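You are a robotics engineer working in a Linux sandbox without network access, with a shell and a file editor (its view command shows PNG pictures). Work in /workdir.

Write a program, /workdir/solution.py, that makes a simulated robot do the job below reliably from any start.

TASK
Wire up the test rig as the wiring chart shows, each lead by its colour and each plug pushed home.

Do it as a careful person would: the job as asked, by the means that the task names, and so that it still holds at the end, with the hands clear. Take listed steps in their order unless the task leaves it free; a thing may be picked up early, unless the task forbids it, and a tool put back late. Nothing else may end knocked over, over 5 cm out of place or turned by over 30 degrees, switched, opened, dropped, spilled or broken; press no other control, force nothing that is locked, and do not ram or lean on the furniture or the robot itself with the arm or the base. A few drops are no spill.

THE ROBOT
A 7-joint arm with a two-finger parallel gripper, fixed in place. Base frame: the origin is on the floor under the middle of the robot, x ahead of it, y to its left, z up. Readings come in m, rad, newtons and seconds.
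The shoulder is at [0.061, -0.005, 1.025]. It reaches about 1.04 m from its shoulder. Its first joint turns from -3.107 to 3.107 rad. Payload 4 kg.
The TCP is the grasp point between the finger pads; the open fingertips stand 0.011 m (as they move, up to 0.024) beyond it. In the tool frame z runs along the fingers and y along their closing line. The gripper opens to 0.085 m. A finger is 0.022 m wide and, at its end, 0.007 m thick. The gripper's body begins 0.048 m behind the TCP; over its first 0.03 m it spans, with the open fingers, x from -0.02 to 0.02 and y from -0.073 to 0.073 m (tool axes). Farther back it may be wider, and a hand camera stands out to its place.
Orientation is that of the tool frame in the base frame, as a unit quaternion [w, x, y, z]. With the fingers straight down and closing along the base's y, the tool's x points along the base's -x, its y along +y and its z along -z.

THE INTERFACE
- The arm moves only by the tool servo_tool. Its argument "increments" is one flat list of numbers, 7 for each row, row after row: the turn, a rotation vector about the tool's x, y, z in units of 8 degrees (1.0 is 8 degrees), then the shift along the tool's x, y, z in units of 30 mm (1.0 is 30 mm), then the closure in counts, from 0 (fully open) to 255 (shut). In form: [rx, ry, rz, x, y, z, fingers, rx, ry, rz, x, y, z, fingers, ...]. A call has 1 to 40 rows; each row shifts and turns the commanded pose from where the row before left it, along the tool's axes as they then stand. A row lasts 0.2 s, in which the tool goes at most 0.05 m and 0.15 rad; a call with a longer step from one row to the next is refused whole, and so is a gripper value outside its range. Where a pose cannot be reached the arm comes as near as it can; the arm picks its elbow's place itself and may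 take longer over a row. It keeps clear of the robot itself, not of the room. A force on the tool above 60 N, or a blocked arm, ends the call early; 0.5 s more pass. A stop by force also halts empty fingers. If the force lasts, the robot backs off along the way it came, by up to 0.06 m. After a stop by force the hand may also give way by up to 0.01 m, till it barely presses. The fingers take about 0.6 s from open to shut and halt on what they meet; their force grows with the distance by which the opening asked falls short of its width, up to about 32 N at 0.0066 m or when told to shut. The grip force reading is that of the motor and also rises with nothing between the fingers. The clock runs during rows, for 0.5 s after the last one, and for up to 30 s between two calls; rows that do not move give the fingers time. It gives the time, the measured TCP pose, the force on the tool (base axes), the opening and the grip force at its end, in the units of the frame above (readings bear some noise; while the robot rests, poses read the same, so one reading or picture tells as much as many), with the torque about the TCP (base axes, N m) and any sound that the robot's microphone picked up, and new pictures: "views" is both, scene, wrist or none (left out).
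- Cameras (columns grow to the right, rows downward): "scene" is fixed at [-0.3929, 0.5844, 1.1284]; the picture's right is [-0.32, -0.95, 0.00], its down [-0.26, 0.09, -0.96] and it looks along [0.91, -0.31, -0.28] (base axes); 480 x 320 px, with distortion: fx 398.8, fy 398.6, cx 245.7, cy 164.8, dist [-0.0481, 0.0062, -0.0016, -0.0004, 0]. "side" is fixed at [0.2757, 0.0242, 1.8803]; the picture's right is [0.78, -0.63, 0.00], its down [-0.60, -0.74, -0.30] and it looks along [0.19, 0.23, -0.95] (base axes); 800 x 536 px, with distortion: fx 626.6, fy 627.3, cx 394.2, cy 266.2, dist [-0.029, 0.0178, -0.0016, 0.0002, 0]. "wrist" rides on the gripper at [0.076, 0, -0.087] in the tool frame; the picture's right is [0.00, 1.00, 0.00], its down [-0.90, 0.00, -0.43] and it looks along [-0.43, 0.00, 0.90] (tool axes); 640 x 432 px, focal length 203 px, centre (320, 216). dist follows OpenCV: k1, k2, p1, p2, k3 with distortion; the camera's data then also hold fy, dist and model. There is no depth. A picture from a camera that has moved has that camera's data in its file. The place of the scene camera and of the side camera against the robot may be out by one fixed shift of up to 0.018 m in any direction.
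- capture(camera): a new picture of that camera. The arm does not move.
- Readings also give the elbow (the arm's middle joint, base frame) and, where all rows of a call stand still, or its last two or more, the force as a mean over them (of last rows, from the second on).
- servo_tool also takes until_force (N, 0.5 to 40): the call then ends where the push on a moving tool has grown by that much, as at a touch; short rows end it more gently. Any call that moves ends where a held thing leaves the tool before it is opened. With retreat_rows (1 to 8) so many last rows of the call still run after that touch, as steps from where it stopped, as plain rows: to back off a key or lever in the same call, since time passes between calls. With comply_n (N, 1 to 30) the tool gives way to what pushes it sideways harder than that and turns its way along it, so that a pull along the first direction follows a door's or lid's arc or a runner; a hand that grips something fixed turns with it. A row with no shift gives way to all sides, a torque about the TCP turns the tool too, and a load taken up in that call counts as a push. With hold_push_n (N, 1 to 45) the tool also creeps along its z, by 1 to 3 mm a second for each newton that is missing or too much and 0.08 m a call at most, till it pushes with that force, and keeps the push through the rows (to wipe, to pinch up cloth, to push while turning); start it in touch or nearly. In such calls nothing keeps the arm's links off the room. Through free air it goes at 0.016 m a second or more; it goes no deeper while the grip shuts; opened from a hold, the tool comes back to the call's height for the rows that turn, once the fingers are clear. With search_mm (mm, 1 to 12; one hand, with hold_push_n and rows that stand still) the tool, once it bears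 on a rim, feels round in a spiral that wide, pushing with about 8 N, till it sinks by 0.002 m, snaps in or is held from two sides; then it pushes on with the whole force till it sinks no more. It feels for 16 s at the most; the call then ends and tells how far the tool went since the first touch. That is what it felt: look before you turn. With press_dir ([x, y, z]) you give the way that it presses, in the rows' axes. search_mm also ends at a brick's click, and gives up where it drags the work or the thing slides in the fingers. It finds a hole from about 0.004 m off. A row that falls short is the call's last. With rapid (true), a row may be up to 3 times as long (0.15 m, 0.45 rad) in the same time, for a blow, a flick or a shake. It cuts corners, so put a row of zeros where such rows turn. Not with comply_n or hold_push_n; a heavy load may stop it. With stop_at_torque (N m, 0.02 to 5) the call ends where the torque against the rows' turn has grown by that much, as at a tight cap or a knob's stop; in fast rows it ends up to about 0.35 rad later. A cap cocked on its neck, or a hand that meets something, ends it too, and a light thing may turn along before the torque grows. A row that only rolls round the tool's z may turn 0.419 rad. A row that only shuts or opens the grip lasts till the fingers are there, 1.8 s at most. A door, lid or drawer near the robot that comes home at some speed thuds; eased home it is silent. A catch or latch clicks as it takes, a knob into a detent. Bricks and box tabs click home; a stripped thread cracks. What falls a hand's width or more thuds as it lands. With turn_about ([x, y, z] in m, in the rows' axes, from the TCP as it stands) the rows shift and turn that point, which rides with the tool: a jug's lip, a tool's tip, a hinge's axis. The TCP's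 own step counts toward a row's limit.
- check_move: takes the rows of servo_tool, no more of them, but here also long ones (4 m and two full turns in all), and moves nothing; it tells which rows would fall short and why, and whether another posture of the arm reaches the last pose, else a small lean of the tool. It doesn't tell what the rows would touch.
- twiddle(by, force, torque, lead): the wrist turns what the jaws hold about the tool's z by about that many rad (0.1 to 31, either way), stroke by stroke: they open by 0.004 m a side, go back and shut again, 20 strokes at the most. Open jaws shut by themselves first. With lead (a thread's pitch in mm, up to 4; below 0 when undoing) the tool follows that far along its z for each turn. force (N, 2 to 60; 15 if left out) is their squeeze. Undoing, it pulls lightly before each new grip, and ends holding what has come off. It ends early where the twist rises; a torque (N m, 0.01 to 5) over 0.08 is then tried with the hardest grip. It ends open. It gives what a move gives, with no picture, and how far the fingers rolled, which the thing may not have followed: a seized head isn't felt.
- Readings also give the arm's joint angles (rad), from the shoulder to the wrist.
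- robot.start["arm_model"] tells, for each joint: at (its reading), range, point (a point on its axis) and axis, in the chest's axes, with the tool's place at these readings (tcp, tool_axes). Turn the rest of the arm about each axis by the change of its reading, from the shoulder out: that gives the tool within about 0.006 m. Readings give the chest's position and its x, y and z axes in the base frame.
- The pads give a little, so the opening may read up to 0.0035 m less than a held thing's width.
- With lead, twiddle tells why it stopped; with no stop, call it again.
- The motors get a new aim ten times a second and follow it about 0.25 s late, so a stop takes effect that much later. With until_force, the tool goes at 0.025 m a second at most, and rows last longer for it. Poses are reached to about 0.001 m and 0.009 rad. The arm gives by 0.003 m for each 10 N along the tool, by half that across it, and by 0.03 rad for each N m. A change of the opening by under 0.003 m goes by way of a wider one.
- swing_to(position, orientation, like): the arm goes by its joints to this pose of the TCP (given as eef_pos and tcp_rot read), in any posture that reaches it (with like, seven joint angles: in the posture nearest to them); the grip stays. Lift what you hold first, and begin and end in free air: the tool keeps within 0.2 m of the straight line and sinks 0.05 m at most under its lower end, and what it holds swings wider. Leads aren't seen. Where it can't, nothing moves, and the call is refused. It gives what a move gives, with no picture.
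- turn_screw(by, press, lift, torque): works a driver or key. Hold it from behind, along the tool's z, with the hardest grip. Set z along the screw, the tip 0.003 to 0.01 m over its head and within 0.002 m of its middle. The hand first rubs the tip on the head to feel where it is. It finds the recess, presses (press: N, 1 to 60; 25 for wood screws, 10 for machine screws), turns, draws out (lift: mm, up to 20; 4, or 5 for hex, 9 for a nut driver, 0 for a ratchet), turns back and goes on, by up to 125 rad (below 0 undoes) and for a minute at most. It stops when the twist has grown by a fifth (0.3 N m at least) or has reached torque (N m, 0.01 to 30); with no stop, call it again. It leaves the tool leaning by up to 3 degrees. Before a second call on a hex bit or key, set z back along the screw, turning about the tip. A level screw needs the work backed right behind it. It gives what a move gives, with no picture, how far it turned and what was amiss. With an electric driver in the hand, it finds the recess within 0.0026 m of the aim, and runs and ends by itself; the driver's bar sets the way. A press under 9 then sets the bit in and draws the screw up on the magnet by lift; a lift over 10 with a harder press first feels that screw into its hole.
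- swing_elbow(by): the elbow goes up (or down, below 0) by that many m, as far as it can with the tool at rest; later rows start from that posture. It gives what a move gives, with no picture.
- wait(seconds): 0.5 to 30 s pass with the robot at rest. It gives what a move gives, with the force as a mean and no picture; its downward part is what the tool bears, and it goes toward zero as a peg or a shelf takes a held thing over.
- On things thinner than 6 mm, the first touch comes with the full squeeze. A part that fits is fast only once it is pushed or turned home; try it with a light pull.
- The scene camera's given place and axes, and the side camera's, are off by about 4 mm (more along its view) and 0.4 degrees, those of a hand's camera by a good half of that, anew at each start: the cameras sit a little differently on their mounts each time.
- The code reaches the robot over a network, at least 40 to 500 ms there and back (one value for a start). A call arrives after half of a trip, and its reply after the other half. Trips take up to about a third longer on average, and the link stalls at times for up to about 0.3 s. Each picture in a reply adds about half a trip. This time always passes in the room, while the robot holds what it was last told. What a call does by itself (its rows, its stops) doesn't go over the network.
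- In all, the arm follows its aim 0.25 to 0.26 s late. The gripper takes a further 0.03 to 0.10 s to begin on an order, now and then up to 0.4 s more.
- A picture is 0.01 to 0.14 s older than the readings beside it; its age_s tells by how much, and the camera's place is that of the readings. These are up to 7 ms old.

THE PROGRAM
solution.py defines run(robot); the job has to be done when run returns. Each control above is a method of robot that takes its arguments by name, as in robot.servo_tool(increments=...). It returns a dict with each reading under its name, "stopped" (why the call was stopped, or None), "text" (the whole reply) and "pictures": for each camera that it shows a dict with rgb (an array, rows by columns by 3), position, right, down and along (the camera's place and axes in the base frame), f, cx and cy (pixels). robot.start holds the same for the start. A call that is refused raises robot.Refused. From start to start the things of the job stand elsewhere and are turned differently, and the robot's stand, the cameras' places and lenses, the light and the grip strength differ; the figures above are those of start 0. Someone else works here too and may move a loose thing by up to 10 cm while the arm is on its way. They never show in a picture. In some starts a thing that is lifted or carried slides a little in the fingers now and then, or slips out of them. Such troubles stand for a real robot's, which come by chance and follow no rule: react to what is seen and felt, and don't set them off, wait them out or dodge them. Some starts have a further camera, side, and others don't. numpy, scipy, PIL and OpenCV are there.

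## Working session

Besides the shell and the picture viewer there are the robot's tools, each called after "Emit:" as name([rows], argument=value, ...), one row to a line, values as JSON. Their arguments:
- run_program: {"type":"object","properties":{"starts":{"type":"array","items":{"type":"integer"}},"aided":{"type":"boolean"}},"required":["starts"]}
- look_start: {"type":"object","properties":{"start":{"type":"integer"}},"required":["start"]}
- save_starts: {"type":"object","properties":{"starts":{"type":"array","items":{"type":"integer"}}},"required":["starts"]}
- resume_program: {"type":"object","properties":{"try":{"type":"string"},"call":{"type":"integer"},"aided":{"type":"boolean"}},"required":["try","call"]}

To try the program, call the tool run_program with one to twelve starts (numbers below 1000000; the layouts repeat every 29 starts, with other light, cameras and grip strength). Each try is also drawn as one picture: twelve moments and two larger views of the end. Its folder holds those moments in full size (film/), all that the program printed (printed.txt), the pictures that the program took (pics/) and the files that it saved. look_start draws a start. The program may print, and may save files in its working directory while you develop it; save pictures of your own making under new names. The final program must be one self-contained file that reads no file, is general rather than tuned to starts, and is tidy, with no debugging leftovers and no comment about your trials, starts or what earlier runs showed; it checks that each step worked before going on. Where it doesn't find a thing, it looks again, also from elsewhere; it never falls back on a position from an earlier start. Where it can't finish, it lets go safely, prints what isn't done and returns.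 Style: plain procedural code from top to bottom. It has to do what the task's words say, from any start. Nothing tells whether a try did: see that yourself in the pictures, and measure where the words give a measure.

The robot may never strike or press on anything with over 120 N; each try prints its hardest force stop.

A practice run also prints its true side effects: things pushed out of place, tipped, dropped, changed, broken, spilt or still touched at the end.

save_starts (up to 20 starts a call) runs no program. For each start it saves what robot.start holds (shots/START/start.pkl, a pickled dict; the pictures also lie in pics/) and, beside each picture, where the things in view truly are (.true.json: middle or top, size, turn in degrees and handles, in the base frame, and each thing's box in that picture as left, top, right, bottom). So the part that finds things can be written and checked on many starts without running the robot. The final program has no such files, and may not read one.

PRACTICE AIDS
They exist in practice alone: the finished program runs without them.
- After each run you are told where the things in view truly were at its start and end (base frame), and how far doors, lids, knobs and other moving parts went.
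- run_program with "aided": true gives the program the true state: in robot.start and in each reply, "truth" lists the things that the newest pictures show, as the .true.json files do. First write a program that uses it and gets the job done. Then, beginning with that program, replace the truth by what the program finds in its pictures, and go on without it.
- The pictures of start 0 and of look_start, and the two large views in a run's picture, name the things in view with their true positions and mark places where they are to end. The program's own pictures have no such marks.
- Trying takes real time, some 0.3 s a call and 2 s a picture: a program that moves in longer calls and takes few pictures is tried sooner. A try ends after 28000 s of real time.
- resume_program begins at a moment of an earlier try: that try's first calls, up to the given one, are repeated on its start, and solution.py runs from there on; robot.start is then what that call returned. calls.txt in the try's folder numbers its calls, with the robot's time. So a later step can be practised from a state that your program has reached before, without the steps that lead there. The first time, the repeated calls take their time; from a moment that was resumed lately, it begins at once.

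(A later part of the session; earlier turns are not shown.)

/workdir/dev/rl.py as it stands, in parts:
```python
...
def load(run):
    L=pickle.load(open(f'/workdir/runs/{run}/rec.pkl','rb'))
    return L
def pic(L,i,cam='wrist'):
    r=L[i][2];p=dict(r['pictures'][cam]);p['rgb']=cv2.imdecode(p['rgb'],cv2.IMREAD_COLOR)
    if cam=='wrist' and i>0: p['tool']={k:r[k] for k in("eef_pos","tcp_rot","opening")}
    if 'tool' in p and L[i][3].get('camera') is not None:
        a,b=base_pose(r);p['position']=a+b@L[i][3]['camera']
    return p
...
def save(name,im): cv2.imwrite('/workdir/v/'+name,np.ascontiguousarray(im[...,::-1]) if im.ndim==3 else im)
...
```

```bash
cd /workdir; sed -n 860,1200p dev/main.py
```

```text
    return {"cords": cords * (1 - floor), "bulky": bulky * (1 - floor)}


# ---------------------------------------------------------------- choosing a grip

def plug_hold(plug):
    """A plug as a thing to grip. Its yaw is counted so that turning it to 0 lays the cord in a U."""
    left, right = CHART[plug["colour"]]
    anchor = next(iter(anchors(plug["colour"])), None)
    far_end = plug["cord"][-1, :2] + 0.025 * plug_axes(plug["cord"][-1, 2])[:2, 0]
    if anchor is not None:
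        far_end = socket_place(anchor)[:2] - (0, 0.04)
    chord = plug["place"][:2] - far_end
    socket = (left if chord[0] < 0 else right) if anchor is None else left + right - anchor
    outward = (90 if socket == left else -90) * DEG
    chord_yaw = outward + wrap(yaw_of(chord) - outward)
    return {**plug, "socket": socket, "anchor": anchor, "size": PLUG[plug["colour"]][:2], "tow": 0.0,
            "end": plug["place"][:2], "far_end": far_end,
            "yaw": chord_yaw + wrap(yaw_of(plug["axes"][:, 0]) - chord_yaw)}


def cord_holds(lead, cord):
    """Places to grip a cord, given from its loose end on, so as to tow that end out."""
    return [{**lead, "place": np.array([x, y, CORD_WIDTH / 2]), "axes": plug_axes(yaw + np.pi), "yaw": wrap(yaw + np.pi),
             "size": (CORD_WIDTH, CORD_WIDTH), "tow": 0.025 + index * CORD_STEP}
            for index, (x, y, yaw, shown) in enumerate(cord[:30])
            if index % 3 == 2 and shown > 0.6 and (lead["anchor"] is None or y < -0.09 or abs(
                x - socket_place(lead["anchor"])[0]) > 0.06)]


@functools.cache
def grip_styles(on_cord):
    """Ways to grip with their cost, cheapest first. Only a direct one lets a plug go into its socket."""
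    styles = []
    for flip, tilt, roll, swivel, back, gap, lift in itertools.product(
            (0, 180), (24, 18, 30, 13, 36, 0, 46), (0,) if on_cord else (0, -9, 9, -17, 17),
            (0, -10, 10, -20, 20, -33, 33, -46, 46), (0,) if on_cord else (0, 4, 10, -8), (7, 4), (1.5, 5.5)):
        if lift > 2 and (on_cord or roll) or roll and abs(swivel) > 20:
            continue
        direct = not (on_cord or flip or roll) and abs(swivel) <= 20 and 13 <= tilt <= 36 and 0 <= back <= 4
        cost = (abs(tilt - (24 if direct else 10)) / 14 + abs(roll) / 4 + abs(swivel) / 10 + abs(back) / 5
                + (7 - gap) / 4 + (lift - 1.5) / 2 + (0 if direct else 7) + (4 if on_cord else 0))
        styles.append({"cost": cost, "direct": direct, "flip": flip * DEG, "tilt": tilt * DEG, "roll": roll * DEG,
                       "swivel": swivel * DEG, "back": back / 1000, "gap": gap / 1000, "lift": lift / 1000})
    return sorted(styles, key=lambda style: style["cost"])


def grip_pose(hold, style):
    """The tool's pose and opening for a style of grip."""
    width, height = hold["size"]
    yaw = hold["yaw"] + style["swivel"] - np.copysign(style["flip"], hold["yaw"])
    pitch = np.arcsin(hold["axes"][2, 0]) * np.cos(yaw - hold["yaw"])
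    frame = plug_axes(yaw, pitch, style["roll"])
    axes = frame @ lean(style["tilt"])
    opening = round(width / np.cos(style["swivel"]) + 2 * style["gap"] + 0.020 * abs(np.tan(style["swivel"])), 3)
    ahead = 0.011 if hold["tow"] else HALF_BODY - 0.0045 - style["back"] - 0.011 * np.cos(style["tilt"])
    place = hold["place"] + frame[:, 0] * ahead - axes[:, 2] * finger_reach(width)[1]
    lowest = min((place + hand_points(span) @ axes.T)[:, 2].min() for span in (opening, width))
    bottom = max(hold["place"][2] - height / 2, 0) + (0.0005 if hold["tow"] else style["lift"])
    return (place + frame[:, 2] * (bottom - lowest) / frame[2, 2], axes, yaw), opening


def clutter_cost(hold, pose, opening, clutter):
    """How much lies where the fingers come down and close."""
    across, beside = np.meshgrid(np.arange(-0.013, 0.0121, 0.002), np.arange(0, opening / 2 + 0.0095, 0.0015))
    ends = np.stack([across, beside, np.full_like(across, finger_reach(opening)[1])], -1)
    ends = pose[0] + np.vstack([ends, ends * (1, -1, 1)]) @ pose[1].T
    on_top = np.vstack([beside, beside]) < hold["size"][0] / 2 - 0.001
    weight = np.where(on_top, 1.5, np.where(ends[..., 2] < 0.0052, 1.0, 0.12))
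    return (weight * on_map(clutter["cords"], ends) + ~on_top * on_map(clutter["bulky"], ends)).sum() / 2


def socket_pose(socket, held, out):
    """The tool's pose that holds a plug this far out from its seat."""
    seat = seated_plug(socket)
    axes = seat["axes"] @ held["axes"].T
    return seat["place"] - AHEAD * out - axes @ held["place"], axes, 0.0


def plan_grip(holds, clutter, direct_only=False):
    """The cheapest grip on any of the holds that is within reach and clear of the rig; else None."""
    best = None
    for hold in holds:
        failed, setbacks = state["failed_grips"][hold["colour"]], state["setbacks"][hold["colour"]]
        for style in grip_styles(hold["tow"] > 0):
            cost = style["cost"] + hold["tow"] * 40
            if best and cost >= best["cost"]:
                break
            if direct_only and not style["direct"]:
                continue
            pose, opening = grip_pose(hold, style)
            if not (within_reach(*pose) and within_reach(*shifted(pose, UP * 0.06))):
                continue
            axes = plug_axes(0.0) @ lean(style["tilt"])
            if style["direct"] and not all(within_reach(socket_place(hold["socket"]) + (0, -out, 0.015), axes, 0.0)
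                                           for out in (0.02, 0.06)):
                continue
            clearance = rig_clearance(pose[0] + hand_points(opening) @ pose[1].T)
            if clearance < 0.0015:
                continue
            cost += max(0.005 - clearance, 0) * 500 + clutter_cost(hold, pose, opening, clutter)
            cost += 3 * failed.count(grip_kind(hold, style)) + state["dice"].random() * min(setbacks / 2, 2)
            if not best or cost < best["cost"]:
                best = {**style, "cost": cost, "hold": hold, "pose": pose, "opening": opening}
    return best


def grip_kind(hold, style):
    return hold["socket"], round(hold["tow"] / 0.04), style["direct"], bool(style["roll"]), bool(style["flip"])


# ---------------------------------------------------------------- choosing what to do next

def harm_maps(colour, wanted, leads):
    """Maps of the harm that a lead does by lying there, above all in the wanted one's way, and by snagging."""
    grid = map_grid(0.0)
    lying = 2 * ((grid[..., 1] > BOARD[0][1] - 0.012) & (abs(grid[..., 0]) < BOARD[1][0] + 0.012)).astype(np.float32)
    snags = lying.copy()
    for other in CHART.keys() - {colour}:
        loop = np.clip(loop_depth(other, grid) / 0.15 + 1, 0, 3).astype(np.float32)
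        taken = np.zeros_like(lying)
        for point in leads[other]["points"] if other in leads else []:
            cv2.circle(taken, np.round((point - MAP_LOW) / MAP_STEP).astype(int).tolist(), 15, 1.0, -1)
        taken = cv2.GaussianBlur(taken, (0, 0), 5)
        lying += loop * (1.5 if other == wanted or anchors(other) else 0.05) + taken * (3 if other == wanted else 0.7)
        snags += loop * (0 if other in leads else 2) + taken * 2
    return {"colour": colour, "lying": lying, "snags": snags, "soon": colour == wanted}


def towards(starts, goal, most):
    """The points reached by going from each start toward the goal, by at most this far."""
    ways = goal - starts
    return starts + ways * np.minimum(most / (length_of(ways) + 1e-6), 1)[..., None]


def drag(harm, end, far_end, goal, spans):
    """The cost of carrying one end of a loose lead to a goal, and where the far end comes to lie.

    The far end follows once the lead is taut, at a span that goes from the first to the second one given.
    It snags on what it passes, and a lead that gets too slack on the way folds and twists.
    """
    cost, slack, first_span = 0, 0, length_of(end - far_end)
    for share, span in np.linspace((0, spans[0]), (1, spans[1]), 16)[1:]:
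        held = end + (goal - end) * share
        slack = np.maximum(slack, np.minimum(span, first_span) - length_of(held - far_end))
        drawn = towards(held, far_end, span)
        cost += length_of(drawn - far_end) * (10 + on_map(harm["snags"], drawn) / 0.014)
        far_end = drawn
    return cost + 15 * slack + 300 * np.maximum(slack - 0.07, 0), far_end


def plugging_cost(harm, end, far_end):
    """How badly the far ends of loose leads fare when the near ones are plugged in."""
    left, right = state["socket_x"][list(CHART[harm["colour"]])]
    x = np.where(end[..., 0] < far_end[..., 0], left, right)
    cost, far_end = drag(harm, end, far_end, np.stack([x, np.full_like(x, -0.06)], -1), (LEAD_LENGTH, CORD_LENGTH))
    return cost + on_map(harm["snags"], far_end) + 60 * np.maximum(far_end[..., 1] + 0.05, 0)


def line_cost(harm, start, end):
    return on_map(harm["lying"], np.linspace(start, end, 24)).mean(0) * length_of(end - start) / 0.014


def lying_cost(harm, end, far_end):
    """How badly loose leads lie that run straight between these ends."""
    plugging = np.minimum(plugging_cost(harm, end, far_end), plugging_cost(harm, far_end, end))
    tips = (end - far_end) * 0.08
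    return line_cost(harm, end + tips, far_end - tips) + plugging * (1 if harm["soon"] else 0.3)


def shoving_cost(harm, end, far_end, spots, span):
    """The cost of drawing a loose lead taut to each spot, and where its far end comes to lie."""
    cost, drawn = drag(harm, end, far_end, spots, (span, span))
    cost += 1.5 + 4 * length_of(spots - end) + 80 * np.maximum(span + 0.012 - length_of(spots - far_end), 0)
    return cost + 30 * np.maximum(-0.245 - spots[..., 1], 0), drawn


def free_spots(hold, harm):
    """Places to draw the held part of a lead to, each with its cost, best first."""
    way, landing = length_of(SPOTS - hold["end"]), towards(SPOTS, hold["end"], hold["tow"])
    if hold["anchor"] is None:
        cost, far_ends = shoving_cost(harm, hold["place"][:2], hold["far_end"], SPOTS, LEAD_LENGTH - hold["tow"])
        # The lead either stays so, or its other end is shoved as well.
        again, ends = shoving_cost(harm, far_ends[:, None], SPOTS[:, None], SPOTS[::5], LEAD_LENGTH)
        again += lying_cost(harm, np.broadcast_to(SPOTS[::5], ends.shape), ends)
        lying = lying_cost(harm, SPOTS, far_ends)
        no_better = lying > 0.8 * lying_cost(harm, hold["end"][None], hold["far_end"][None])
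        cost += np.minimum(lying, again.min(1) + 0.5) + 5 * no_better
    else:
        cost = 8 * way + 500 * np.maximum(length_of(SPOTS - hold["far_end"]) + hold["tow"] - 0.85 * CORD_LENGTH, 0)
        cost += 6 * length_of(SPOTS - socket_place(hold["socket"])[:2] - (0, -0.12))
        cost += 30 * np.maximum(-0.245 - SPOTS[:, 1], 0) + line_cost(harm, SPOTS, towards(SPOTS, hold["far_end"], 0.04))
    cost += 200 * np.maximum(hold["tow"] + (0.05 if hold["tow"] else 0.015) - way, 0)
    cost += 100 * np.maximum(landing[:, 1] + 0.09, 0)
    cost += line_cost(harm, SPOTS, landing) + 3 * on_map(harm["lying"], landing)
    cost += state["dice"].random(len(SPOTS)) * min(state["setbacks"][hold["colour"]] / 2, 2)
    return [(cost[index], np.r_[SPOTS[index], hold["size"][1] / 2]) for index in np.argsort(cost)]


def lies_awkwardly(colour, leads):
    """Whether a loose lead is better shoved to another place before it is plugged in."""
    if anchors(colour) or len(leads[colour]["plugs"]) < 2 or state["shoves"][colour] >= SHOVES:
        return False
    holds, harm = [plug_hold(plug) for plug in leads[colour]["plugs"]], harm_maps(colour, colour, leads)
    cost = min(plugging_cost(harm, hold["end"][None], hold["far_end"][None])[0] for hold in holds)
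    note("plugging", colour, cost)
    return bool(cost > 3.5 and cost > 1.5 + min(free_spots(hold, harm)[0][0] for hold in holds))


def plan_lead(colour, wanted, leads, views, shove):
    """The best next grip on a lead, to plug it in or to shove it aside: on a plug if it can be had, else on the cord."""
    lead, harm, plans = leads[colour], harm_maps(colour, wanted, leads), []
    options = [(plug, [plug_hold(plug)] + cord_holds(plug_hold(plug), plug["cord"])) for plug in lead["plugs"]]
    if anchors(colour) and not options:
        anchor, = anchors(colour)
        cord = cord_from_socket(anchor, views, lead["share"])
        end = {"colour": colour, "anchor": anchor, "socket": sum(CHART[colour]) - anchor,
               "end": cord[0, :2], "far_end": socket_place(anchor)[:2] - (0, 0.04)}
        options = [(None, cord_holds(end, cord))]
    for plug, holds in options:
        if shove and anchors(colour) and plug:
            gaps = np.vstack([gaps for other, gaps in lead["under"].items() if other not in leads])
            beyond = np.flatnonzero(near(course_of(plug), gaps, 0.01)).max(initial=0) * CORD_STEP
            holds = [hold for hold in holds if hold["tow"] > beyond]
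        plan = plan_grip(holds, clutter_maps(views, colour, plug))
        if plan:
            hold = plan["hold"]
            if shove:
                plan["cost"] = plan["cost"] / 2 + free_spots(hold, harm)[0][0] + 8 * (depth_in_loops(hold["place"]) > 0)
            elif hold["anchor"] is None:
                plan["cost"] += 1.5 * plugging_cost(harm, hold["end"][None], hold["far_end"][None])[0]
            plans.append({**plan, "plug": plug, "harm": harm, "shove": shove})
    return min(plans, key=lambda plan: plan["cost"], default=None)


def in_the_way(colour, leads):
    """The leads to shove aside before this one is plugged in, lest they get hooked; the topmost first.

    They are those that lie on it or where its loop will lie, those that lie on them in turn,
    and the lead itself if it lies under a loop.
    """
    lead = leads[colour]
    names = [name for name, other in leads.items()
             if name in lead["under"] or (loop_depth(colour, other["points"]) > 0).any()]
    names = [name for name in leads if name != colour and not anchors(name) and
             (name in names or any(name in leads[lower]["under"] for lower in names))]
    names.sort(key=lambda name: len(leads[name]["under"]))
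    if anchors(colour):
        if lead["under"].keys() - leads.keys() and depth_in_loops(lead["plugs"][0]["place"]) > -0.1:
            names.append(colour)
    elif depth_in_loops(lead["points"]) > 0.05:
        names.append(colour)
    return [name for name in names if state["shoves"][name] < SHOVES]


def plan_next(views):
    """The next grip: a begun lead comes first, then one with little in its way, near the rig."""
    leads = read_leads(views)
    obstacles = {colour: in_the_way(colour, leads) for colour in leads}
    note("leads", *[f"{c}:{len(l['plugs'])}" + "".join(" <" + o for o in l["under"]) + "".join(" !" + o for o in obstacles[c]) + ";" for c, l in leads.items()])

    def urgency(colour):
        nearness = np.mean([plug["place"][1] for plug in leads[colour]["plugs"]] or [-0.3])
        bother = sum(1 + 2 * (name != colour and bool(leads[name]["under"])) for name in obstacles[colour])
        return (len(anchors(colour)) + 0.3 * (colour == state["last"]) + nearness - 0.3 * bother
                - 0.15 * state["setbacks"][colour])

    for colour in sorted(leads, key=urgency, reverse=True):
        shoves = obstacles[colour] or [colour] * lies_awkwardly(colour, leads)
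        for name, shove in [(name, True) for name in shoves] + [(colour, False)]:
            plan = plan_lead(name, colour, leads, views, shove)
            if plan:
                state["last"] = colour
                return plan
    return None


# ---------------------------------------------------------------- picking up and putting down

def look_closely(plan):
    """Look at the plug from two near places and plan the grip anew; the hand ends just above it."""
    hold, colour = plan["hold"], plan["hold"]["colour"]
    state["grip"] = grip_for(plan["opening"] + 0.008)
    above = shifted(plan["pose"], UP * HOVER)
    beside = [shifted(above, plug_axes(above[2]) @ (-back, side, 0.06))
              for back, side in ((0.04, 0.055), (0.04, -0.055), (0, 0.085), (0, -0.085), (0.04, 0))]
    beside = next((pose for pose in beside if fits(pose, 0.04, 0.008)), shifted(above, UP * 0.06))
    views = [read_bench(look_from(*route(shifted(beside, UP * 0.04)), beside))]
    if hold["tow"]:
        ridge = cord_ridge(bench_map(views, lambda view: {"cord": view["share"][colour]}, 0.003)[0]["cord"])
        beside_cord = hold["place"] + np.arange(-0.012, 0.0121, 0.001)[:, None] * hold["axes"][:, 1]
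        shown = cv2.GaussianBlur(on_map(ridge, beside_cord)[None], (0, 0), 1.5)[0]
        if shown.max() < 0.4:
            raise Trouble("the cord is no longer there")
        hold = {**hold, "place": beside_cord[shown.argmax()]}
    else:
        maps, shown = bench_map(views, lambda view: {"plug": view["share"][colour]}, 0.008)
        if on_map(cv2.blur(np.maximum(maps["plug"], ~shown), (9, 9)), hold["place"][None])[0] < 0.3:
            state["doubted"].append(hold["place"])
            raise Trouble("the plug is no longer there")
        views.append(read_bench(look_from(shifted(above, UP * 0.05), above)))
        hold = plug_hold({**hold, **measure_plug(views, hold)})
    clutter = clutter_maps(views, colour, plan["plug"] if hold["tow"] else hold)
    fresh = plan_grip([hold], clutter)
    if not fresh:
        raise Trouble("no grip was found")
    return {**plan, **fresh}


def measure_plug(views, plug):
    """The pose of a plug on the bench; it is taken to lie flat unless it plainly does not."""
    colour = plug["colour"]
    width, height = PLUG[colour][:2]
    flat = {"place": np.r_[plug["place"][:2], height / 2], "axes": plug_axes(yaw_of(plug["axes"][:, 0]))}
    flat = fit_plug(views, colour, flat, (10, 10, 0.05, 0.1, 0.1, 20))
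    flat = fit_plug(views, colour, flat, (3, 3, 0.05, 0.1, 0.1, 5))
    free = fit_plug(views, colour, flat, (3, 3, 5, 5, 10, 5))
    pitch = np.arcsin(free["axes"][2, 0])
    raised = free["place"][2] > max(width, height) / 2 + 0.0015 and free["misfit"] < flat["misfit"]
    note("measure", colour, flat["place"], flat["misfit"], "free", free["shift"], free["misfit"], "raised", raised)
    best = {**free, "axes": plug_axes(yaw_of(free["axes"][:, 0]), pitch)} if raised else flat
    if best["misfit"] > 0.35:
        state["doubted"].append(plug["place"])
        raise Trouble("what lies there is not the plug")
    return {"place": best["place"], "axes": best["axes"]}


def take_hold(plan):
    """Come down, shut the fingers and check their width; gives the held thing's pose in the tool frame."""
    hold, pose = plan["hold"], plan["pose"]
    state["grip"] = grip_for(plan["opening"])
    above = shifted(pose, UP * HOVER)
    if abs(pose[2] - state["yaw"]) > 25 * DEG:
        move(shifted(present_pose(), UP * 0.07))
        move(*route(shifted(above, UP * 0.07)))
    move(above, stride=0.02, rest=2)
    settle(above, 0.001)
    move(shifted(pose, UP * 0.004), stride=0.004, until_force=6)
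    if tool_pose()[0][2] > pose[0][2] + 0.0075:
        raise Trouble("the fingers came down on something")
    move(pose, stride=0.0015, until_force=4, rest=3)
```

```bash
cd /workdir; sed -n 1200,1520p dev/main.py; cat dev/rec.py dev/build.sh
```

```text
    move(pose, stride=0.0015, until_force=4, rest=3)
    while np.linalg.norm(tool_force()) > 2:
        note("bears", tool_force(), (tool_pose()[0] - pose[0]) * 1000)
        if tool_pose()[0][2] > pose[0][2] + 0.002:
            raise Trouble("the fingers bear on something")
        move(shifted(present_pose(), UP * 0.001), rest=3)
    reply = set_grip(SHUT, 4)
    place, axes = tool_pose()
    note("grip", hold["colour"], "opening", reply["opening"], "off", (place - pose[0]) * 1000, "force", tool_force())
    width, height = hold["size"]
    slop = 0.0045 if plan["roll"] else 0.0015
    if not (0.0008 if hold["tow"] else height - 0.0015) < reply["opening"] < width + slop:
        raise Trouble("the fingers did not close on the lead alone")
    along = hold["axes"][:, 0] - axes[:, 1] * (hold["axes"][:, 0] @ axes[:, 1])
    along /= np.linalg.norm(along)
    left = axes[:, 1] * np.sign(axes[:, 1] @ hold["axes"][:, 1])
    return {"place": axes.T @ (hold["place"] - place) * (1, 0, 1),
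            "axes": axes.T @ np.stack([along, left, np.cross(along, left)], 1)}


def carry(*poses):
    """Move a held lead, gently enough to stop at a snag."""
    opening = state["reply"]["opening"]
    reply = move(*poses, stride=0.02, twist=0.1, until_force=SNAG)
    if reply["opening"] < 0.6 * opening:
        raise Trouble("the lead slipped out of the fingers")
    if reply["stopped"]:
        raise Trouble("the lead is caught: " + reply["stopped"])


def lift_clear(held):
    """Lift what is held to the carrying height, and away from the rig."""
    place, axes, yaw = present_pose()
    _, y, z = place + axes @ held["place"]
    raised = (place + UP * (CARRY_HEIGHT - z), axes, yaw)
    carry(shifted(present_pose(), UP * 0.012 - AHEAD * 0.003 * (y > -0.06)),
          shifted(raised, AHEAD * min(-0.075 - y, 0)))


def laying_pose(plan, held, spot, turn, roll):
    """The tool's pose that has the held part at a spot, turned and rolled, or as near as the bench allows."""
    _, axes, yaw = plan["pose"]
    axes = turn_z(turn) @ axes
    axes = Rotation.from_rotvec(axes @ held["axes"][:, 0] * roll).as_matrix() @ axes
    place = spot + UP * 0.001 - axes @ held["place"]
    lowest = (place + hand_points(plan["hold"]["size"][0] + 0.006) @ axes.T)[:, 2].min()
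    return place + UP * max(0.0015 - lowest, 0), axes, yaw + turn


def choose_laying(plan, held, clutter, rolls):
    """The spot, turn and roll at which to lay the held part of a lead so that its plug is easy to grip."""
    hold, options = plan["hold"], []
    for spot_cost, spot in free_spots(hold, plan["harm"]):
        if options and (spot_cost > min(options)[0] or len(options) > 120):
            break
        straight = wrap(yaw_of(spot[:2] - hold["far_end"]) - hold["yaw"]) if hold["anchor"] is None else 0.0
        facing = np.clip(hold["yaw"] + straight, -60 * DEG, 60 * DEG) - hold["yaw"]
        turns = {straight, straight / 2, 0.0} if hold["tow"] else {straight, (straight + facing) / 2, facing}
        for turn, (rank, roll) in itertools.product(turns, enumerate(rolls)):
            if not fits(laying_pose(plan, held, spot, turn, roll), plan["opening"], 0.01):
                continue
            cost = spot_cost + 2 * abs(turn - straight) + 8 * rank
            if not hold["tow"] and not plan["shove"]:
                then = {**hold, "place": spot, "axes": plug_axes(hold["yaw"] + turn), "yaw": hold["yaw"] + turn}
                regrip = plan_grip([then], clutter, direct_only=True)
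                cost += regrip["cost"] if regrip else 20
            options.append((cost, len(options), (spot, turn, roll)))
    if not options:
        raise Trouble("there is no free place for the lead")
    note("lay at", min(options)[2], "cost", min(options)[0], len(options))
    return min(options)[2]


def lay_down(plan, held, clutter, rolls=(0.0,)):
    """Put the held part of a lead on a free place; a roll tips a plug over onto its broad side."""
    spot, turn, roll = choose_laying(plan, held, clutter, rolls)
    pose = laying_pose(plan, held, spot, turn, roll)
    aloft = spot + UP * (CARRY_HEIGHT - spot[2]) - plug_axes(plan["hold"]["yaw"] + turn)[:, 0] * 0.012
    lift_clear(held)
    carry(*route(laying_pose(plan, held, aloft, turn, 0.0)))
    if roll:
        # Rolling farther in the air takes the rest of the lead along, which would else twist the plug back.
        farther = [laying_pose(plan, held, aloft + UP * 0.015, turn, roll * share) for share in (1.7, 1.5, 1.3)]
        note("farther", [fits(pose, 0.02, 0.01) for pose in farther])
        carry(*[pose for pose in farther if fits(pose, 0.02, 0.01)][:1], laying_pose(plan, held, aloft, turn, roll))
    carry(shifted(pose, UP * 0.008))
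    move(pose, stride=0.002, until_force=3)
    set_grip(grip_for(plan["hold"]["size"][0] + 0.006 if roll else plan["opening"]), 3)
    place, axes, yaw = present_pose()
    move((place - axes[:, 2] * 0.03, axes, yaw), stride=0.008)
    move(shifted(present_pose(), UP * 0.1))
    state["failed_grips"][plan["hold"]["colour"]].clear()


def let_go():
    """Set down whatever is held, right where it is, and raise the hand."""
    if state["grip"] == SHUT and state["reply"]["opening"] > 0.001:
        place, axes, yaw = present_pose()
        clear = (place + AHEAD * min(-0.085 - place[1], 0), axes, yaw)
        lowest = (place + hand_points(0.03) @ axes.T)[:, 2].min()
        if lowest < 0.012 or not move(clear, stride=0.004, until_force=SNAG)["stopped"]:
            move(shifted(present_pose(), UP * min(0.002 - lowest, 0)), stride=0.004, until_force=SNAG)
    if state["grip"] == SHUT:
        set_grip(grip_for(max(state["reply"]["opening"], 0.014) + 0.010), 3)
    move(shifted(present_pose(), UP * max(0.17 - tool_pose()[0][2], 0.01)), stride=0.02, until_force=30)


# ---------------------------------------------------------------- plugging in

def see_held(colour, held):
    """The held plug's pose in the tool frame, by the newest picture; None where it has slid too far."""
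    view = read_bench(newest_picture())
    place, axes = tool_pose()
    cases = silhouette(view, [corners(*block) for block in rig_blocks()[:2 + len(DEVICES)]], 1)
    view["hidden"] = cases | (hand_mask(view, 2) & (colour == "black"))
    fit = {"place": place + axes @ held["place"], "axes": axes @ held["axes"]}
    for _ in range(2):
        fit = fit_plug([view], colour, fit, (5, 1, 0.02, 0.1, 0.1, 1))
    seen = {"place": axes.T @ (fit["place"] - place), "axes": axes.T @ fit["axes"]}
    slid = (seen["place"] - held["place"]) @ held["axes"]
    note("held", colour, slid * 1000, fit["misfit"])
    return seen if fit["misfit"] < 0.25 and -0.004 < slid[0] < 0.008 else None


def still_out(held):
    """How far the held plug's body stands off the face of the rig."""
    place, axes = tool_pose()
    return -(place + axes @ held["place"])[1] - HALF_BODY


def push_home(held, search):
    """Feel the held plug into its socket, try it with a light pull and push it home; gives whether it is."""
    reply = servo(still(5), hold_push_n=PUSH, search_mm=search, press_dir=(tool_pose()[1].T @ AHEAD).tolist())
    note("push", reply["stopped"], reply.get("the tool went since the first touch"), "heard", reply.get("heard"), "out", still_out(held) * 1000, tool_force())
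    if still_out(held) > 0.006:
        return False
    for _ in range(2):
        move(shifted(present_pose(), AHEAD * 0.010), stride=0.001, until_force=PUSH - 5)
        depth = still_out(held)
        note("firm", depth * 1000, state["reply"].get("heard"), tool_force())
        servo(still(1))
        if depth < 0.003 and move(shifted(present_pose(), -AHEAD * 0.005), stride=0.0004, until_force=PULL)["stopped"]:
            note("pulled", still_out(held) * 1000, tool_force())
            if still_out(held) < depth + 0.0015:
                move(shifted(present_pose(), AHEAD * 0.005), stride=0.001, until_force=PULL * 2)
                note("home", still_out(held) * 1000, tool_force())
                return True
    return False


def leave_socket(socket):
    set_grip(grip_for(PLUG[LEAD_AT[socket]][0] + 0.011), 3)
    move(shifted(present_pose(), UP * 0.03 - AHEAD * 0.004), shifted(present_pose(), UP * 0.11 - AHEAD * 0.03),
         stride=0.02)


def plug_in(plan, held):
    """Carry a held plug to its socket and push it home; gives whether it went."""
    colour, socket = plan["hold"]["colour"], plan["hold"]["socket"]
    tip = PLUG[colour][2]
    lift_clear(held)
    before = socket_pose(socket, held, tip + 0.022)
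    carry(*route(shifted(before, UP * (CARRY_HEIGHT - SOCKET_HEIGHT) - AHEAD * 0.012)), before)
    for search in (3, 7):
        move(before, stride=0.01, rest=2, views="wrist")
        seen = see_held(colour, held)
        if not seen:
            return False
        move(socket_pose(socket, seen, tip + 0.005), stride=0.006, rest=1)
        settle(socket_pose(socket, seen, tip + 0.002), 0.0006)
        if push_home(seen, search):
            print(f"the {colour} plug is in {SOCKETS[socket][0]}")
            state["seated"].add(socket)
            leave_socket(socket)
            return True
        move(shifted(present_pose(), -AHEAD * max(tip + 0.008 - still_out(seen), 0)), stride=0.002)
    return False


def work_on(plan, views):
    """Grip as planned, then plug in or, where that is not yet possible, lay the lead out better."""
    colour = plan["hold"]["colour"]
    clutter = clutter_maps(views, colour, plan["plug"])
    plan = look_closely(plan)
    state["failed_grips"][colour].append(grip_kind(plan["hold"], plan))
    note("plan", colour, plan["hold"]["socket"], plan["hold"]["place"], "yaw", round(plan["hold"]["yaw"] / DEG), "tow", plan["hold"]["tow"], *[f"{k} {round(plan[k] / DEG)}" for k in ("flip", "tilt", "roll", "swivel") if plan[k]], *[f"{k} {plan[k] * 1000}" for k in ("back", "gap", "lift")], "cost", plan["cost"], "SHOVE for " + str(state["last"]) if plan["shove"] else "DIRECT" if plan["direct"] else "STAGE")
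    state["felt"].clear()
    held = take_hold(plan)
    width, height = plan["hold"]["size"]
    if plan["shove"]:
        state["shoves"][colour] += 1
        lay_down(plan, held, clutter)
    elif width > height and not plan["roll"] and state["reply"]["opening"] < (width + height) / 2:
        print(f"the {colour} plug lies on its narrow side; tipping it over")
        state["setbacks"][colour] += 0.5
        state["roll"] *= -1
        lay_down(plan, held, clutter, (state["roll"], -state["roll"]))
    elif not plan["direct"]:
        state["setbacks"][colour] += 0.5
        lay_down(plan, held, clutter)
    elif not plug_in(plan, held):
        print(f"the {colour} plug did not go in; taking a new grip")
        state["setbacks"][colour] += 1
        lay_down(plan, held, clutter)


def check_seats():
    """Look along the row of sockets; gives those whose plugs are seen to be home."""
    views = []
    for x in np.linspace(-0.32, 0.32, 7) * (-1 if tool_pose()[0][0] > 0 else 1):
        poses = [camera_pose((x, -0.055, 0.20), 0.0, tilt * DEG) for tilt in (20, 30, 10)]
        views.append(read_bench(look_from(*route(next((pose for pose in poses if within_reach(*pose)), poses[0])))))
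    return {socket for socket in range(len(SOCKETS)) if looks_home(socket, views)}


def looks_home(socket, views):
    """Whether the two nearest views show a socket's plug straight in it, with no gap."""
    seat = fit = seated_plug(socket)
    covers = [corners(*block) for block in rig_blocks()[:2 + len(DEVICES)]]
    if LEAD_AT[socket] == "black":  # its top may mirror the light
        covers.append(seat["place"] + corners((-0.0075, -0.0135, 0.006), (0.0075, 0.015, 0.006)))
    views = sorted(views, key=lambda view: abs(view["place"][0] - seat["place"][0]))[:2]
    views = [{**view, "hidden": view["hand"] | silhouette(view, covers, 1)} for view in views]
    for _ in range(2):
        fit = fit_plug(views, LEAD_AT[socket], fit, (5, 0.3, 0.3, 0.1, 0.1, 0.1))
    note("seat", socket, socket in state["seated"], (fit["place"] - seat["place"]) * 1000, np.abs(fit["axes"] - seat["axes"]).max(), fit["misfit"])
    return (fit["misfit"] < 0.25 and (np.abs(fit["place"] - seat["place"]) < (0.002, 0.0016, 0.003)).all()
            and np.abs(fit["axes"] - seat["axes"]).max() < 0.06)


def press_again(socket):
    """Feel for the plug in a socket and push it home once more; gives whether it is there and holds."""
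    width = PLUG[LEAD_AT[socket]][0]
    axes = plug_axes(0.0) @ lean(24 * DEG)
    plug = seated_plug(socket)["place"]
    pose = (plug - UP * 0.001 - AHEAD * 0.002 - axes[:, 2] * finger_reach(width)[1], axes, 0.0)
    state["grip"] = grip_for(width + 0.014)
    move(*route(shifted(pose, UP * 0.08 - AHEAD * 0.02)), shifted(pose, UP * HOVER), rest=2)
    settle(shifted(pose, UP * HOVER))
    move(pose, stride=0.003, until_force=4)
    place, axes = tool_pose()
    holds = (place[2] < pose[0][2] + 0.006 and abs(set_grip(SHUT, 4)["opening"] - width) < 0.0015
             and push_home({"place": axes.T @ (plug - place)}, 2))
    leave_socket(socket)
    return holds


def mend_seats():
    """Check the plugs by eye and the doubtful ones by touch; gives whether all that were home still are."""
    home = check_seats()
    doubtful = state["seated"] - home - state["felt"]
    for socket in sorted(doubtful | home - state["seated"]):
        if press_again(socket):
            state["seated"].add(socket)
            state["felt"].add(socket)
        elif socket in doubtful:
            print(f"the plug in {SOCKETS[socket][0]} has come out")
            state["seated"].remove(socket)
            state["shoves"][LEAD_AT[socket]] = 0
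    return not doubtful


def wire_up():
    """Work on one plug after another until all are seen to be home; gives whether they are."""
    troubled = False
    for _ in range(ROUNDS):
        colour = None
        try:
            if len(state["seated"]) == len(SOCKETS):
                if mend_seats():
                    return True
                continue
            if troubled and state["seated"]:
                mend_seats()
            views = survey_bench(wander=troubled)
            plan = plan_next(views)
            troubled = not plan
            if plan:
                colour = plan["hold"]["colour"]
                work_on(plan, views)
        except (Trouble, state["robot"].Refused) as trouble:
            print(f"trouble with the {colour} lead: {trouble}" if colour else f"trouble while looking: {trouble}")
            if colour:
                state["setbacks"][colour] += 1
            troubled = True
            let_go()
    return False


def fresh_state(robot, camera, shoulder):
    return {"robot": robot, "reply": robot.start, "grip": 0, "yaw": 0.0, "camera": camera, "base_shoulder": shoulder,
            "mount": np.zeros(6), "grey": np.full(3, 128.0), "socket_x": np.array([x for _, x in SOCKETS]),
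            "seated": set(), "felt": set(), "doubted": [], "last": None, "roll": TIP_OVER, "dice": np.random.default_rng(1),
            "failed_grips": {colour: [] for colour in CHART},
            "setbacks": dict.fromkeys(CHART, 0), "shoves": dict.fromkeys(CHART, 0)}


def run(robot):
    place, axes = base_pose(robot.start)
    camera = axes.T @ (robot.start["pictures"]["wrist"]["position"] - place)
    shoulder = np.array(robot.start["chest position"]) + RIGHT * robot.start["arm_model"]["point"][0][0]
    state.update(fresh_state(robot, camera, shoulder))
    try:
        survey_rig()
        move(shifted(present_pose(), UP * 0.1))
    except (Trouble, robot.Refused) as trouble:
        print(f"Not done: no lead is plugged in, as {trouble}.")
        return
    note("rig", state["rig"], state["shoulder"])
    done = wire_up()
    let_go()
    survey_bench(0)  # note(
    missing = [SOCKETS[socket][0] for socket in range(len(SOCKETS)) if socket not in state["seated"]]
    print("All twelve plugs are home." if done else f"Not done: {', '.join(missing) or 'the last check of the plugs'}.")


# ---- development recorder
import pickle as _pickle, time as _time, traceback as _tb
_run = run
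np.set_printoptions(precision=3, suppress=True, linewidth=200)
_notes = []
def note(*a):
    f = lambda x: round(float(x), 4) if isinstance(x, (float, np.floating)) else {k: f(v) for k, v in x.items()} if isinstance(x, dict) else x
    _notes.append(" ".join(["#%d t=%.0f" % (len(state["log"]) - 1, state["reply"]["time"])] + [str(f(x)) for x in a]))
_print = print
def print(*a):
    note("PRINT", *a)
    if "is in" not in str(a[0]): _print(str(" ".join(map(str, a)))[:110])
class _Rec:
    def __init__(self, robot):
        self._r = robot; self.start = robot.start; self.Refused = robot.Refused; self.log = [("start", {}, self._pack(robot.start), {})]
    def _pack(self, r):
        r = dict(r)
        r["pictures"] = {c: {**p, "rgb": cv2.imencode(".png", p["rgb"])[1]} for c, p in (r.get("pictures") or {}).items()}
        return r
    def __getattr__(self, name):
        def call(**kw):
            snap = {k: _pickle.loads(_pickle.dumps(state.get(k))) for k in ("rig", "mount", "socket_x", "seated", "yaw", "grey", "grip", "failed_grips", "setbacks", "doubted", "last", "camera", "shoves", "roll", "felt")}
            import sys
            f = sys._getframe(1); names = []
            while f and f.f_code.co_name != "run": names.append(f.f_code.co_name); f = f.f_back
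            snap["where"] = names[::-1]
            try: r = getattr(self._r, name)(**kw)
            except self.Refused as e:
                self.log.append((name, kw, {"refused": str(e)}, snap)); raise
            self.log.append((name, kw, self._pack(r), snap))
            return r
        return call
def run(robot):
    rec = _Rec(robot); t = _time.time(); c = _time.process_time()
    state["log"] = rec.log
    try: _run(rec)
    finally:
        _pickle.dump(rec.log, open("rec.pkl", "wb"))
        open("notes.txt", "w").write("\n".join(_notes) + "\n")
        print("real %.0f s, cpu %.0f s" % (_time.time() - t, _time.process_time() - c))
#!/bin/sh
cd /workdir
if [ "$1" = dbg ]; then cat dev/main.py dev/rec.py > solution.py; else python3 dev/strip.py > solution.py; fi
python3 -m py_compile solution.py
```

```bash
cd /workdir; cat dev/rl.py dev/ed.py dev/nt.sh; grep -n -B3 "did not close" runs/015_start208/notes.txt | cut -c1-260; grep -n -B3 "did not close" runs/015_start209/notes.txt | cut -c1-260; grep -n -B4 "caught" runs/015_start215/notes.txt | cut -c1-260; grep -n -B5 "bear on" runs/015_start211/notes.txt | cut -c1-260
```

```text
import pickle,cv2,numpy as np,sys
import main as M
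from main import *
np.set_printoptions(precision=3,suppress=True,linewidth=170)
def load(run):
    L=pickle.load(open(f'/workdir/runs/{run}/rec.pkl','rb'))
    return L
def pic(L,i,cam='wrist'):
    r=L[i][2];p=dict(r['pictures'][cam]);p['rgb']=cv2.imdecode(p['rgb'],cv2.IMREAD_COLOR)
    if cam=='wrist' and i>0: p['tool']={k:r[k] for k in("eef_pos","tcp_rot","opening")}
    if 'tool' in p and L[i][3].get('camera') is not None:
        a,b=base_pose(r);p['position']=a+b@L[i][3]['camera']
    return p
def restore(L,i):
    s=L[0][2]
    state.update(felt=set(),failed_grips={c:[] for c in CHART},setbacks=dict.fromkeys(CHART,0),camera=np.array([.076,0,-.087]),doubted=[],last=None,shoves=dict.fromkeys(CHART,0),roll=TIP_OVER,dice=np.random.default_rng(1),reply=s,grip=0,yaw=0.,mount=np.zeros(6),seated=set(),socket_x=np.array([x for _,x in SOCKETS]),grey=np.full(3,128.),base_shoulder=np.array(s["chest position"])+(s['arm_model']["point"][0][0],0,0))
    for k,v in L[i][3].items():
        if v is not None and k!='where': state[k]=v
    if 'rig' in state:set_rig(state['rig'])
    if 'eef_pos' in L[i][2]: state['reply']=L[i][2]
def pics(L): return [i for i,l in enumerate(L) if i>0 and 'wrist' in l[2].get('pictures',{})]
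def save(name,im): cv2.imwrite('/workdir/v/'+name,np.ascontiguousarray(im[...,::-1]) if im.ndim==3 else im)
def edge(im,mask,col):
    m=mask.astype('u1');im[(m>0)&(cv2.erode(m,np.ones((3,3)))==0)]=col

M.note=lambda *a:print(*a)
def show(p):
    if p is None: return None
    h=p['hold'];return (h['colour'],h['socket'],h['place'].round(3),round(h['yaw']/DEG),round(h['tow'],3),{k:round(p[k]/DEG) for k in("flip","tilt","roll","swivel")},{k:round(float(p[k]),4) for k in("back","gap","lift","direct","cost")})
import re
P='/workdir/dev/main.py'
class Ed:
    def __enter__(s): s.t=open(P).read(); return s
    def __exit__(s,e,*a):
        if e is None: open(P,'w').write(s.t)
    def rep(s,a,b):
        assert s.t.count(a)==1,(s.t.count(a),a); s.t=s.t.replace(a,b)
    def span(s,name):
        m=re.search(r'^(@[^\n]*\n)?def '+name+r'\(.*?(?=^(?:def |@|# ---)|\Z)',s.t,re.S|re.M); assert m,name; return m
    def fn(s,name,new):
        m=s.span(name); s.t=s.t[:m.start()]+(new.strip('\n')+'\n\n\n' if new.strip() else '')+s.t[m.end():]; s.t=s.t.rstrip()+'\n'
    def after(s,name,new):
        m=s.span(name); s.t=s.t[:m.end()].rstrip()+'\n\n\n'+new.strip('\n')+'\n\n\n'+s.t[m.end():]; s.t=s.t.rstrip()+'\n'
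#!/bin/sh
# compact notes
grep -E "^#[0-9]+ t=[0-9]+ (plan|PRINT|lay|via)" /workdir/runs/$1/notes.txt | sed -E 's/ t=[0-9]+//; s/np.float64//g; s/array//g; s/ back [-0-9.]+ gap [0-9.]+//; s/([0-9]\.[0-9]{2})[0-9]{2,}/\1/g; s/PRINT //; s/: stopped in row ([0-9]+).*/ r\1/; s/  +/ /g' | grep -v "plug is in" | cut -c1-125 | head -${2:-60}
35-#103 t=278 measure orange [-0.147 -0.03   0.007] 0.0074 free [ 0.536 -0.974  3.317  2.625 -1.007 -0.775] 0.0074 raised True
36-#103 t=278 plan orange 4 [-0.146 -0.031  0.01 ] yaw -89 tow 0.0 tilt 30 roll 17 swivel 10 back 0.0 gap 7.0 lift 1.5 cost 14.495 STAGE
37-#107 t=288 grip orange opening 0.0 off [-0.065 -1.302  2.488] force [-0.601 -1.28   3.   ]
38:#107 t=288 PRINT trouble with the orange lead: the fingers did not close on the lead alone
--
53-#122 t=335 measure orange [-0.147 -0.026  0.007] 0.0032 free [ 0.151  0.065 -1.263  3.286  1.059 -0.054] 0.0008 raised False
54-#122 t=335 plan orange 4 [-0.147 -0.026  0.007] yaw -89 tow 0.0 flip 180 tilt 30 roll -17 swivel -20 back 10.0 gap 7.0 lift 1.5 cost 18.7572 STAGE
55-#130 t=353 grip orange opening 0.0 off [ 0.394 -0.113  1.252] force [ 0.948 -0.028  3.   ]
56:#130 t=353 PRINT trouble with the orange lead: the fingers did not close on the lead alone
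--
71-#145 t=400 measure orange [-0.149 -0.018  0.007] 0.0057 free [ 0.002 -0.02   2.958 -1.463 -7.83  -0.334] 0.0034 raised True
72-#145 t=400 plan orange 4 [-0.149 -0.018  0.01 ] yaw -87 tow 0.0 tilt 24 roll 17 swivel 20 back 10.0 gap 4.0 lift 1.5 cost 22.5244 STAGE
73-#152 t=416 grip orange opening 0.0003 off [ 0.359 -0.142  0.765] force [-0.177 -0.191  0.07 ]
74:#152 t=416 PRINT trouble with the orange lead: the fingers did not close on the lead alone
20-#57 t=171 measure orange [-0.252 -0.334  0.007] 0.0171 free [ 0.728  0.22  -1.971 -5.278  4.66   0.638] 0.0038 raised False
21-#57 t=171 plan orange 4 [-0.252 -0.334  0.007] yaw -180 tow 0.0 flip 180 tilt 36 swivel -46 back 10.0 gap 7.0 lift 1.5 cost 15.9717 STAGE
22-#63 t=183 grip orange opening 0.0 off [-0.851 -0.171 -0.51 ] force [ 0.139 -1.63   0.57 ]
23:#63 t=183 PRINT trouble with the orange lead: the fingers did not close on the lead alone
--
37-#78 t=224 measure orange [-0.241 -0.334  0.007] 0.0551 free [  1.424   0.869  -3.742 -16.47    6.145   2.369] 0.006 raised False
38-#78 t=224 plan orange 4 [-0.241 -0.334  0.007] yaw -183 tow 0.0 flip 180 tilt 13 roll -9 back 0.0 gap 7.0 lift 1.5 cost 20.4282 STAGE
39-#82 t=232 grip orange opening 0.0 off [-1.816 -1.338  1.488] force [-1.651 -2.679  4.48 ]
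40:#82 t=232 PRINT trouble with the orange lead: the fingers did not close on the lead alone
82-#204 t=537 measure yellow [ 0.104 -0.176  0.007] 0.0013 free [-0.155 -0.103 -0.055 -5.347  3.114 -0.087] 0.002 raised False
83-#204 t=537 plan yellow 6 [ 0.104 -0.176  0.007] yaw 86 tow 0.0 tilt 24 back 0.0 gap 7.0 lift 1.5 cost 0.0 SHOVE for yellow
84-#208 t=546 grip yellow opening 0.016 off [-0.07   0.196  0.252] force [ 0.085 -0.     0.29 ]
85-#208 t=546 lay at (array([-0.04 , -0.19 ,  0.007]), np.float64(0.06198578851238068), 0.0) cost 4.746 3
86:#211 t=558 PRINT trouble with the yellow lead: the lead is caught: stopped in row 3: the force on the tool changed by as much as was asked; the commanded pose now lies on the row's line, as far along as the tool got
17-#49 t=143 PRINT the yellow plug is in CONTROLLER NET
18-#54 t=155 leads red:2 !orange !black; orange:2 !red !black; black:2 <red !red !orange; yellow:1; blue:2; purple:2;
19-#56 t=164 measure yellow [ 0.279 -0.154  0.007] 0.0039 free [-0.153 -0.17  -0.701 -4.18   3.718 -0.071] 0.0046 raised False
20-#56 t=164 plan yellow 8 [ 0.279 -0.154  0.007] yaw -97 tow 0.0 tilt 24 back 0.0 gap 7.0 lift 5.5 cost 3.0269 DIRECT
21-#59 t=170 bears [-0.29  -1.492  3.97 ] [0.21  0.234 2.182]
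22:#59 t=170 PRINT trouble with the yellow lead: the fingers bear on something
```

```bash
cd /workdir/dev; cat > q1.py <<'E'
from rl import *
ims=[]
for a in sys.argv[1:]:
    run,idx=a.split(':');L=load(run)
    for i in map(int,idx.split(',')):
        im=pic(L,i)['rgb'].copy();cv2.putText(im,f'{run[4:]} {i}',(5,20),0,.6,(255,255,255),2);ims.append(im)
while len(ims)%3: ims.append(ims[0]*0)
save('a.png',np.vstack([np.hstack(ims[i:i+3]) for i in range(0,len(ims),3)]))
E
python3 q1.py 015_start208:102,103,122 015_start209:56,57,78; sed -n 30,90p ../runs/015_start208/notes.txt | grep -v seat| cut -c1-220
```

```text
#86 t=226 plan red 1 [-0.106 -0.091  0.007] yaw -78 tow 0.0 tilt 24 back 0.0 gap 7.0 lift 1.5 cost 0.0 SHOVE for orange
#90 t=234 grip red opening 0.0139 off [-0.119 -0.043  1.336] force [0.177 0.035 0.18 ]
#90 t=234 lay at (array([-0.1  , -0.25 ,  0.007]), np.float64(-0.5383368669931325), 0.0) cost 4.3448 3
#101 t=267 leads red:2 !orange; orange:2; black:2 <red !red !orange; yellow:2 !blue; blue:2 <yellow !yellow;
#101 t=267 plugging orange 2.1337
#103 t=278 measure orange [-0.147 -0.03   0.007] 0.0074 free [ 0.536 -0.974  3.317  2.625 -1.007 -0.775] 0.0074 raised True
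#103 t=278 plan orange 4 [-0.146 -0.031  0.01 ] yaw -89 tow 0.0 tilt 30 roll 17 swivel 10 back 0.0 gap 7.0 lift 1.5 cost 14.495 STAGE
#107 t=288 grip orange opening 0.0 off [-0.065 -1.302  2.488] force [-0.601 -1.28   3.   ]
#107 t=288 PRINT trouble with the orange lead: the fingers did not close on the lead alone
#120 t=324 leads red:2 !orange; orange:2; black:2 <red !red !orange; yellow:2 !blue; blue:2 <yellow !yellow;
#120 t=324 plugging orange 2.2036
#122 t=335 measure orange [-0.147 -0.026  0.007] 0.0032 free [ 0.151  0.065 -1.263  3.286  1.059 -0.054] 0.0008 raised False
#122 t=335 plan orange 4 [-0.147 -0.026  0.007] yaw -89 tow 0.0 flip 180 tilt 30 roll -17 swivel -20 back 10.0 gap 7.0 lift 1.5 cost 18.7572 STAGE
#130 t=353 grip orange opening 0.0 off [ 0.394 -0.113  1.252] force [ 0.948 -0.028  3.   ]
#130 t=353 PRINT trouble with the orange lead: the fingers did not close on the lead alone
#143 t=389 leads red:2 !orange; orange:2; black:2 <red !red !orange; yellow:2 !blue; blue:2 <yellow !yellow;
#143 t=389 plugging orange 2.272
#145 t=400 measure orange [-0.149 -0.018  0.007] 0.0057 free [ 0.002 -0.02   2.958 -1.463 -7.83  -0.334] 0.0034 raised True
#145 t=400 plan orange 4 [-0.149 -0.018  0.01 ] yaw -87 tow 0.0 tilt 24 roll 17 swivel 20 back 10.0 gap 4.0 lift 1.5 cost 22.5244 STAGE
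#152 t=416 grip orange opening 0.0003 off [ 0.359 -0.142  0.765] force [-0.177 -0.191  0.07 ]
#152 t=416 PRINT trouble with the orange lead: the fingers did not close on the lead alone
#164 t=449 leads red:2 !orange; orange:1; black:2 <red !red; yellow:2 !blue; blue:2 <yellow !yellow;
#166 t=457 measure orange [-0.464 -0.035  0.007] 0.0 free [-0.01  -0.121  0.051 -6.877  0.818 -0.103] 0.0007 raised False
#166 t=457 plan orange 2 [-0.464 -0.035  0.007] yaw 91 tow 0.0 tilt 24 back 4.0 gap 7.0 lift 1.5 cost 0.8659 DIRECT
#172 t=468 grip orange opening 0.0138 off [-0.61   0.015  1.13 ] force [-0.163  0.007  0.46 ]
```

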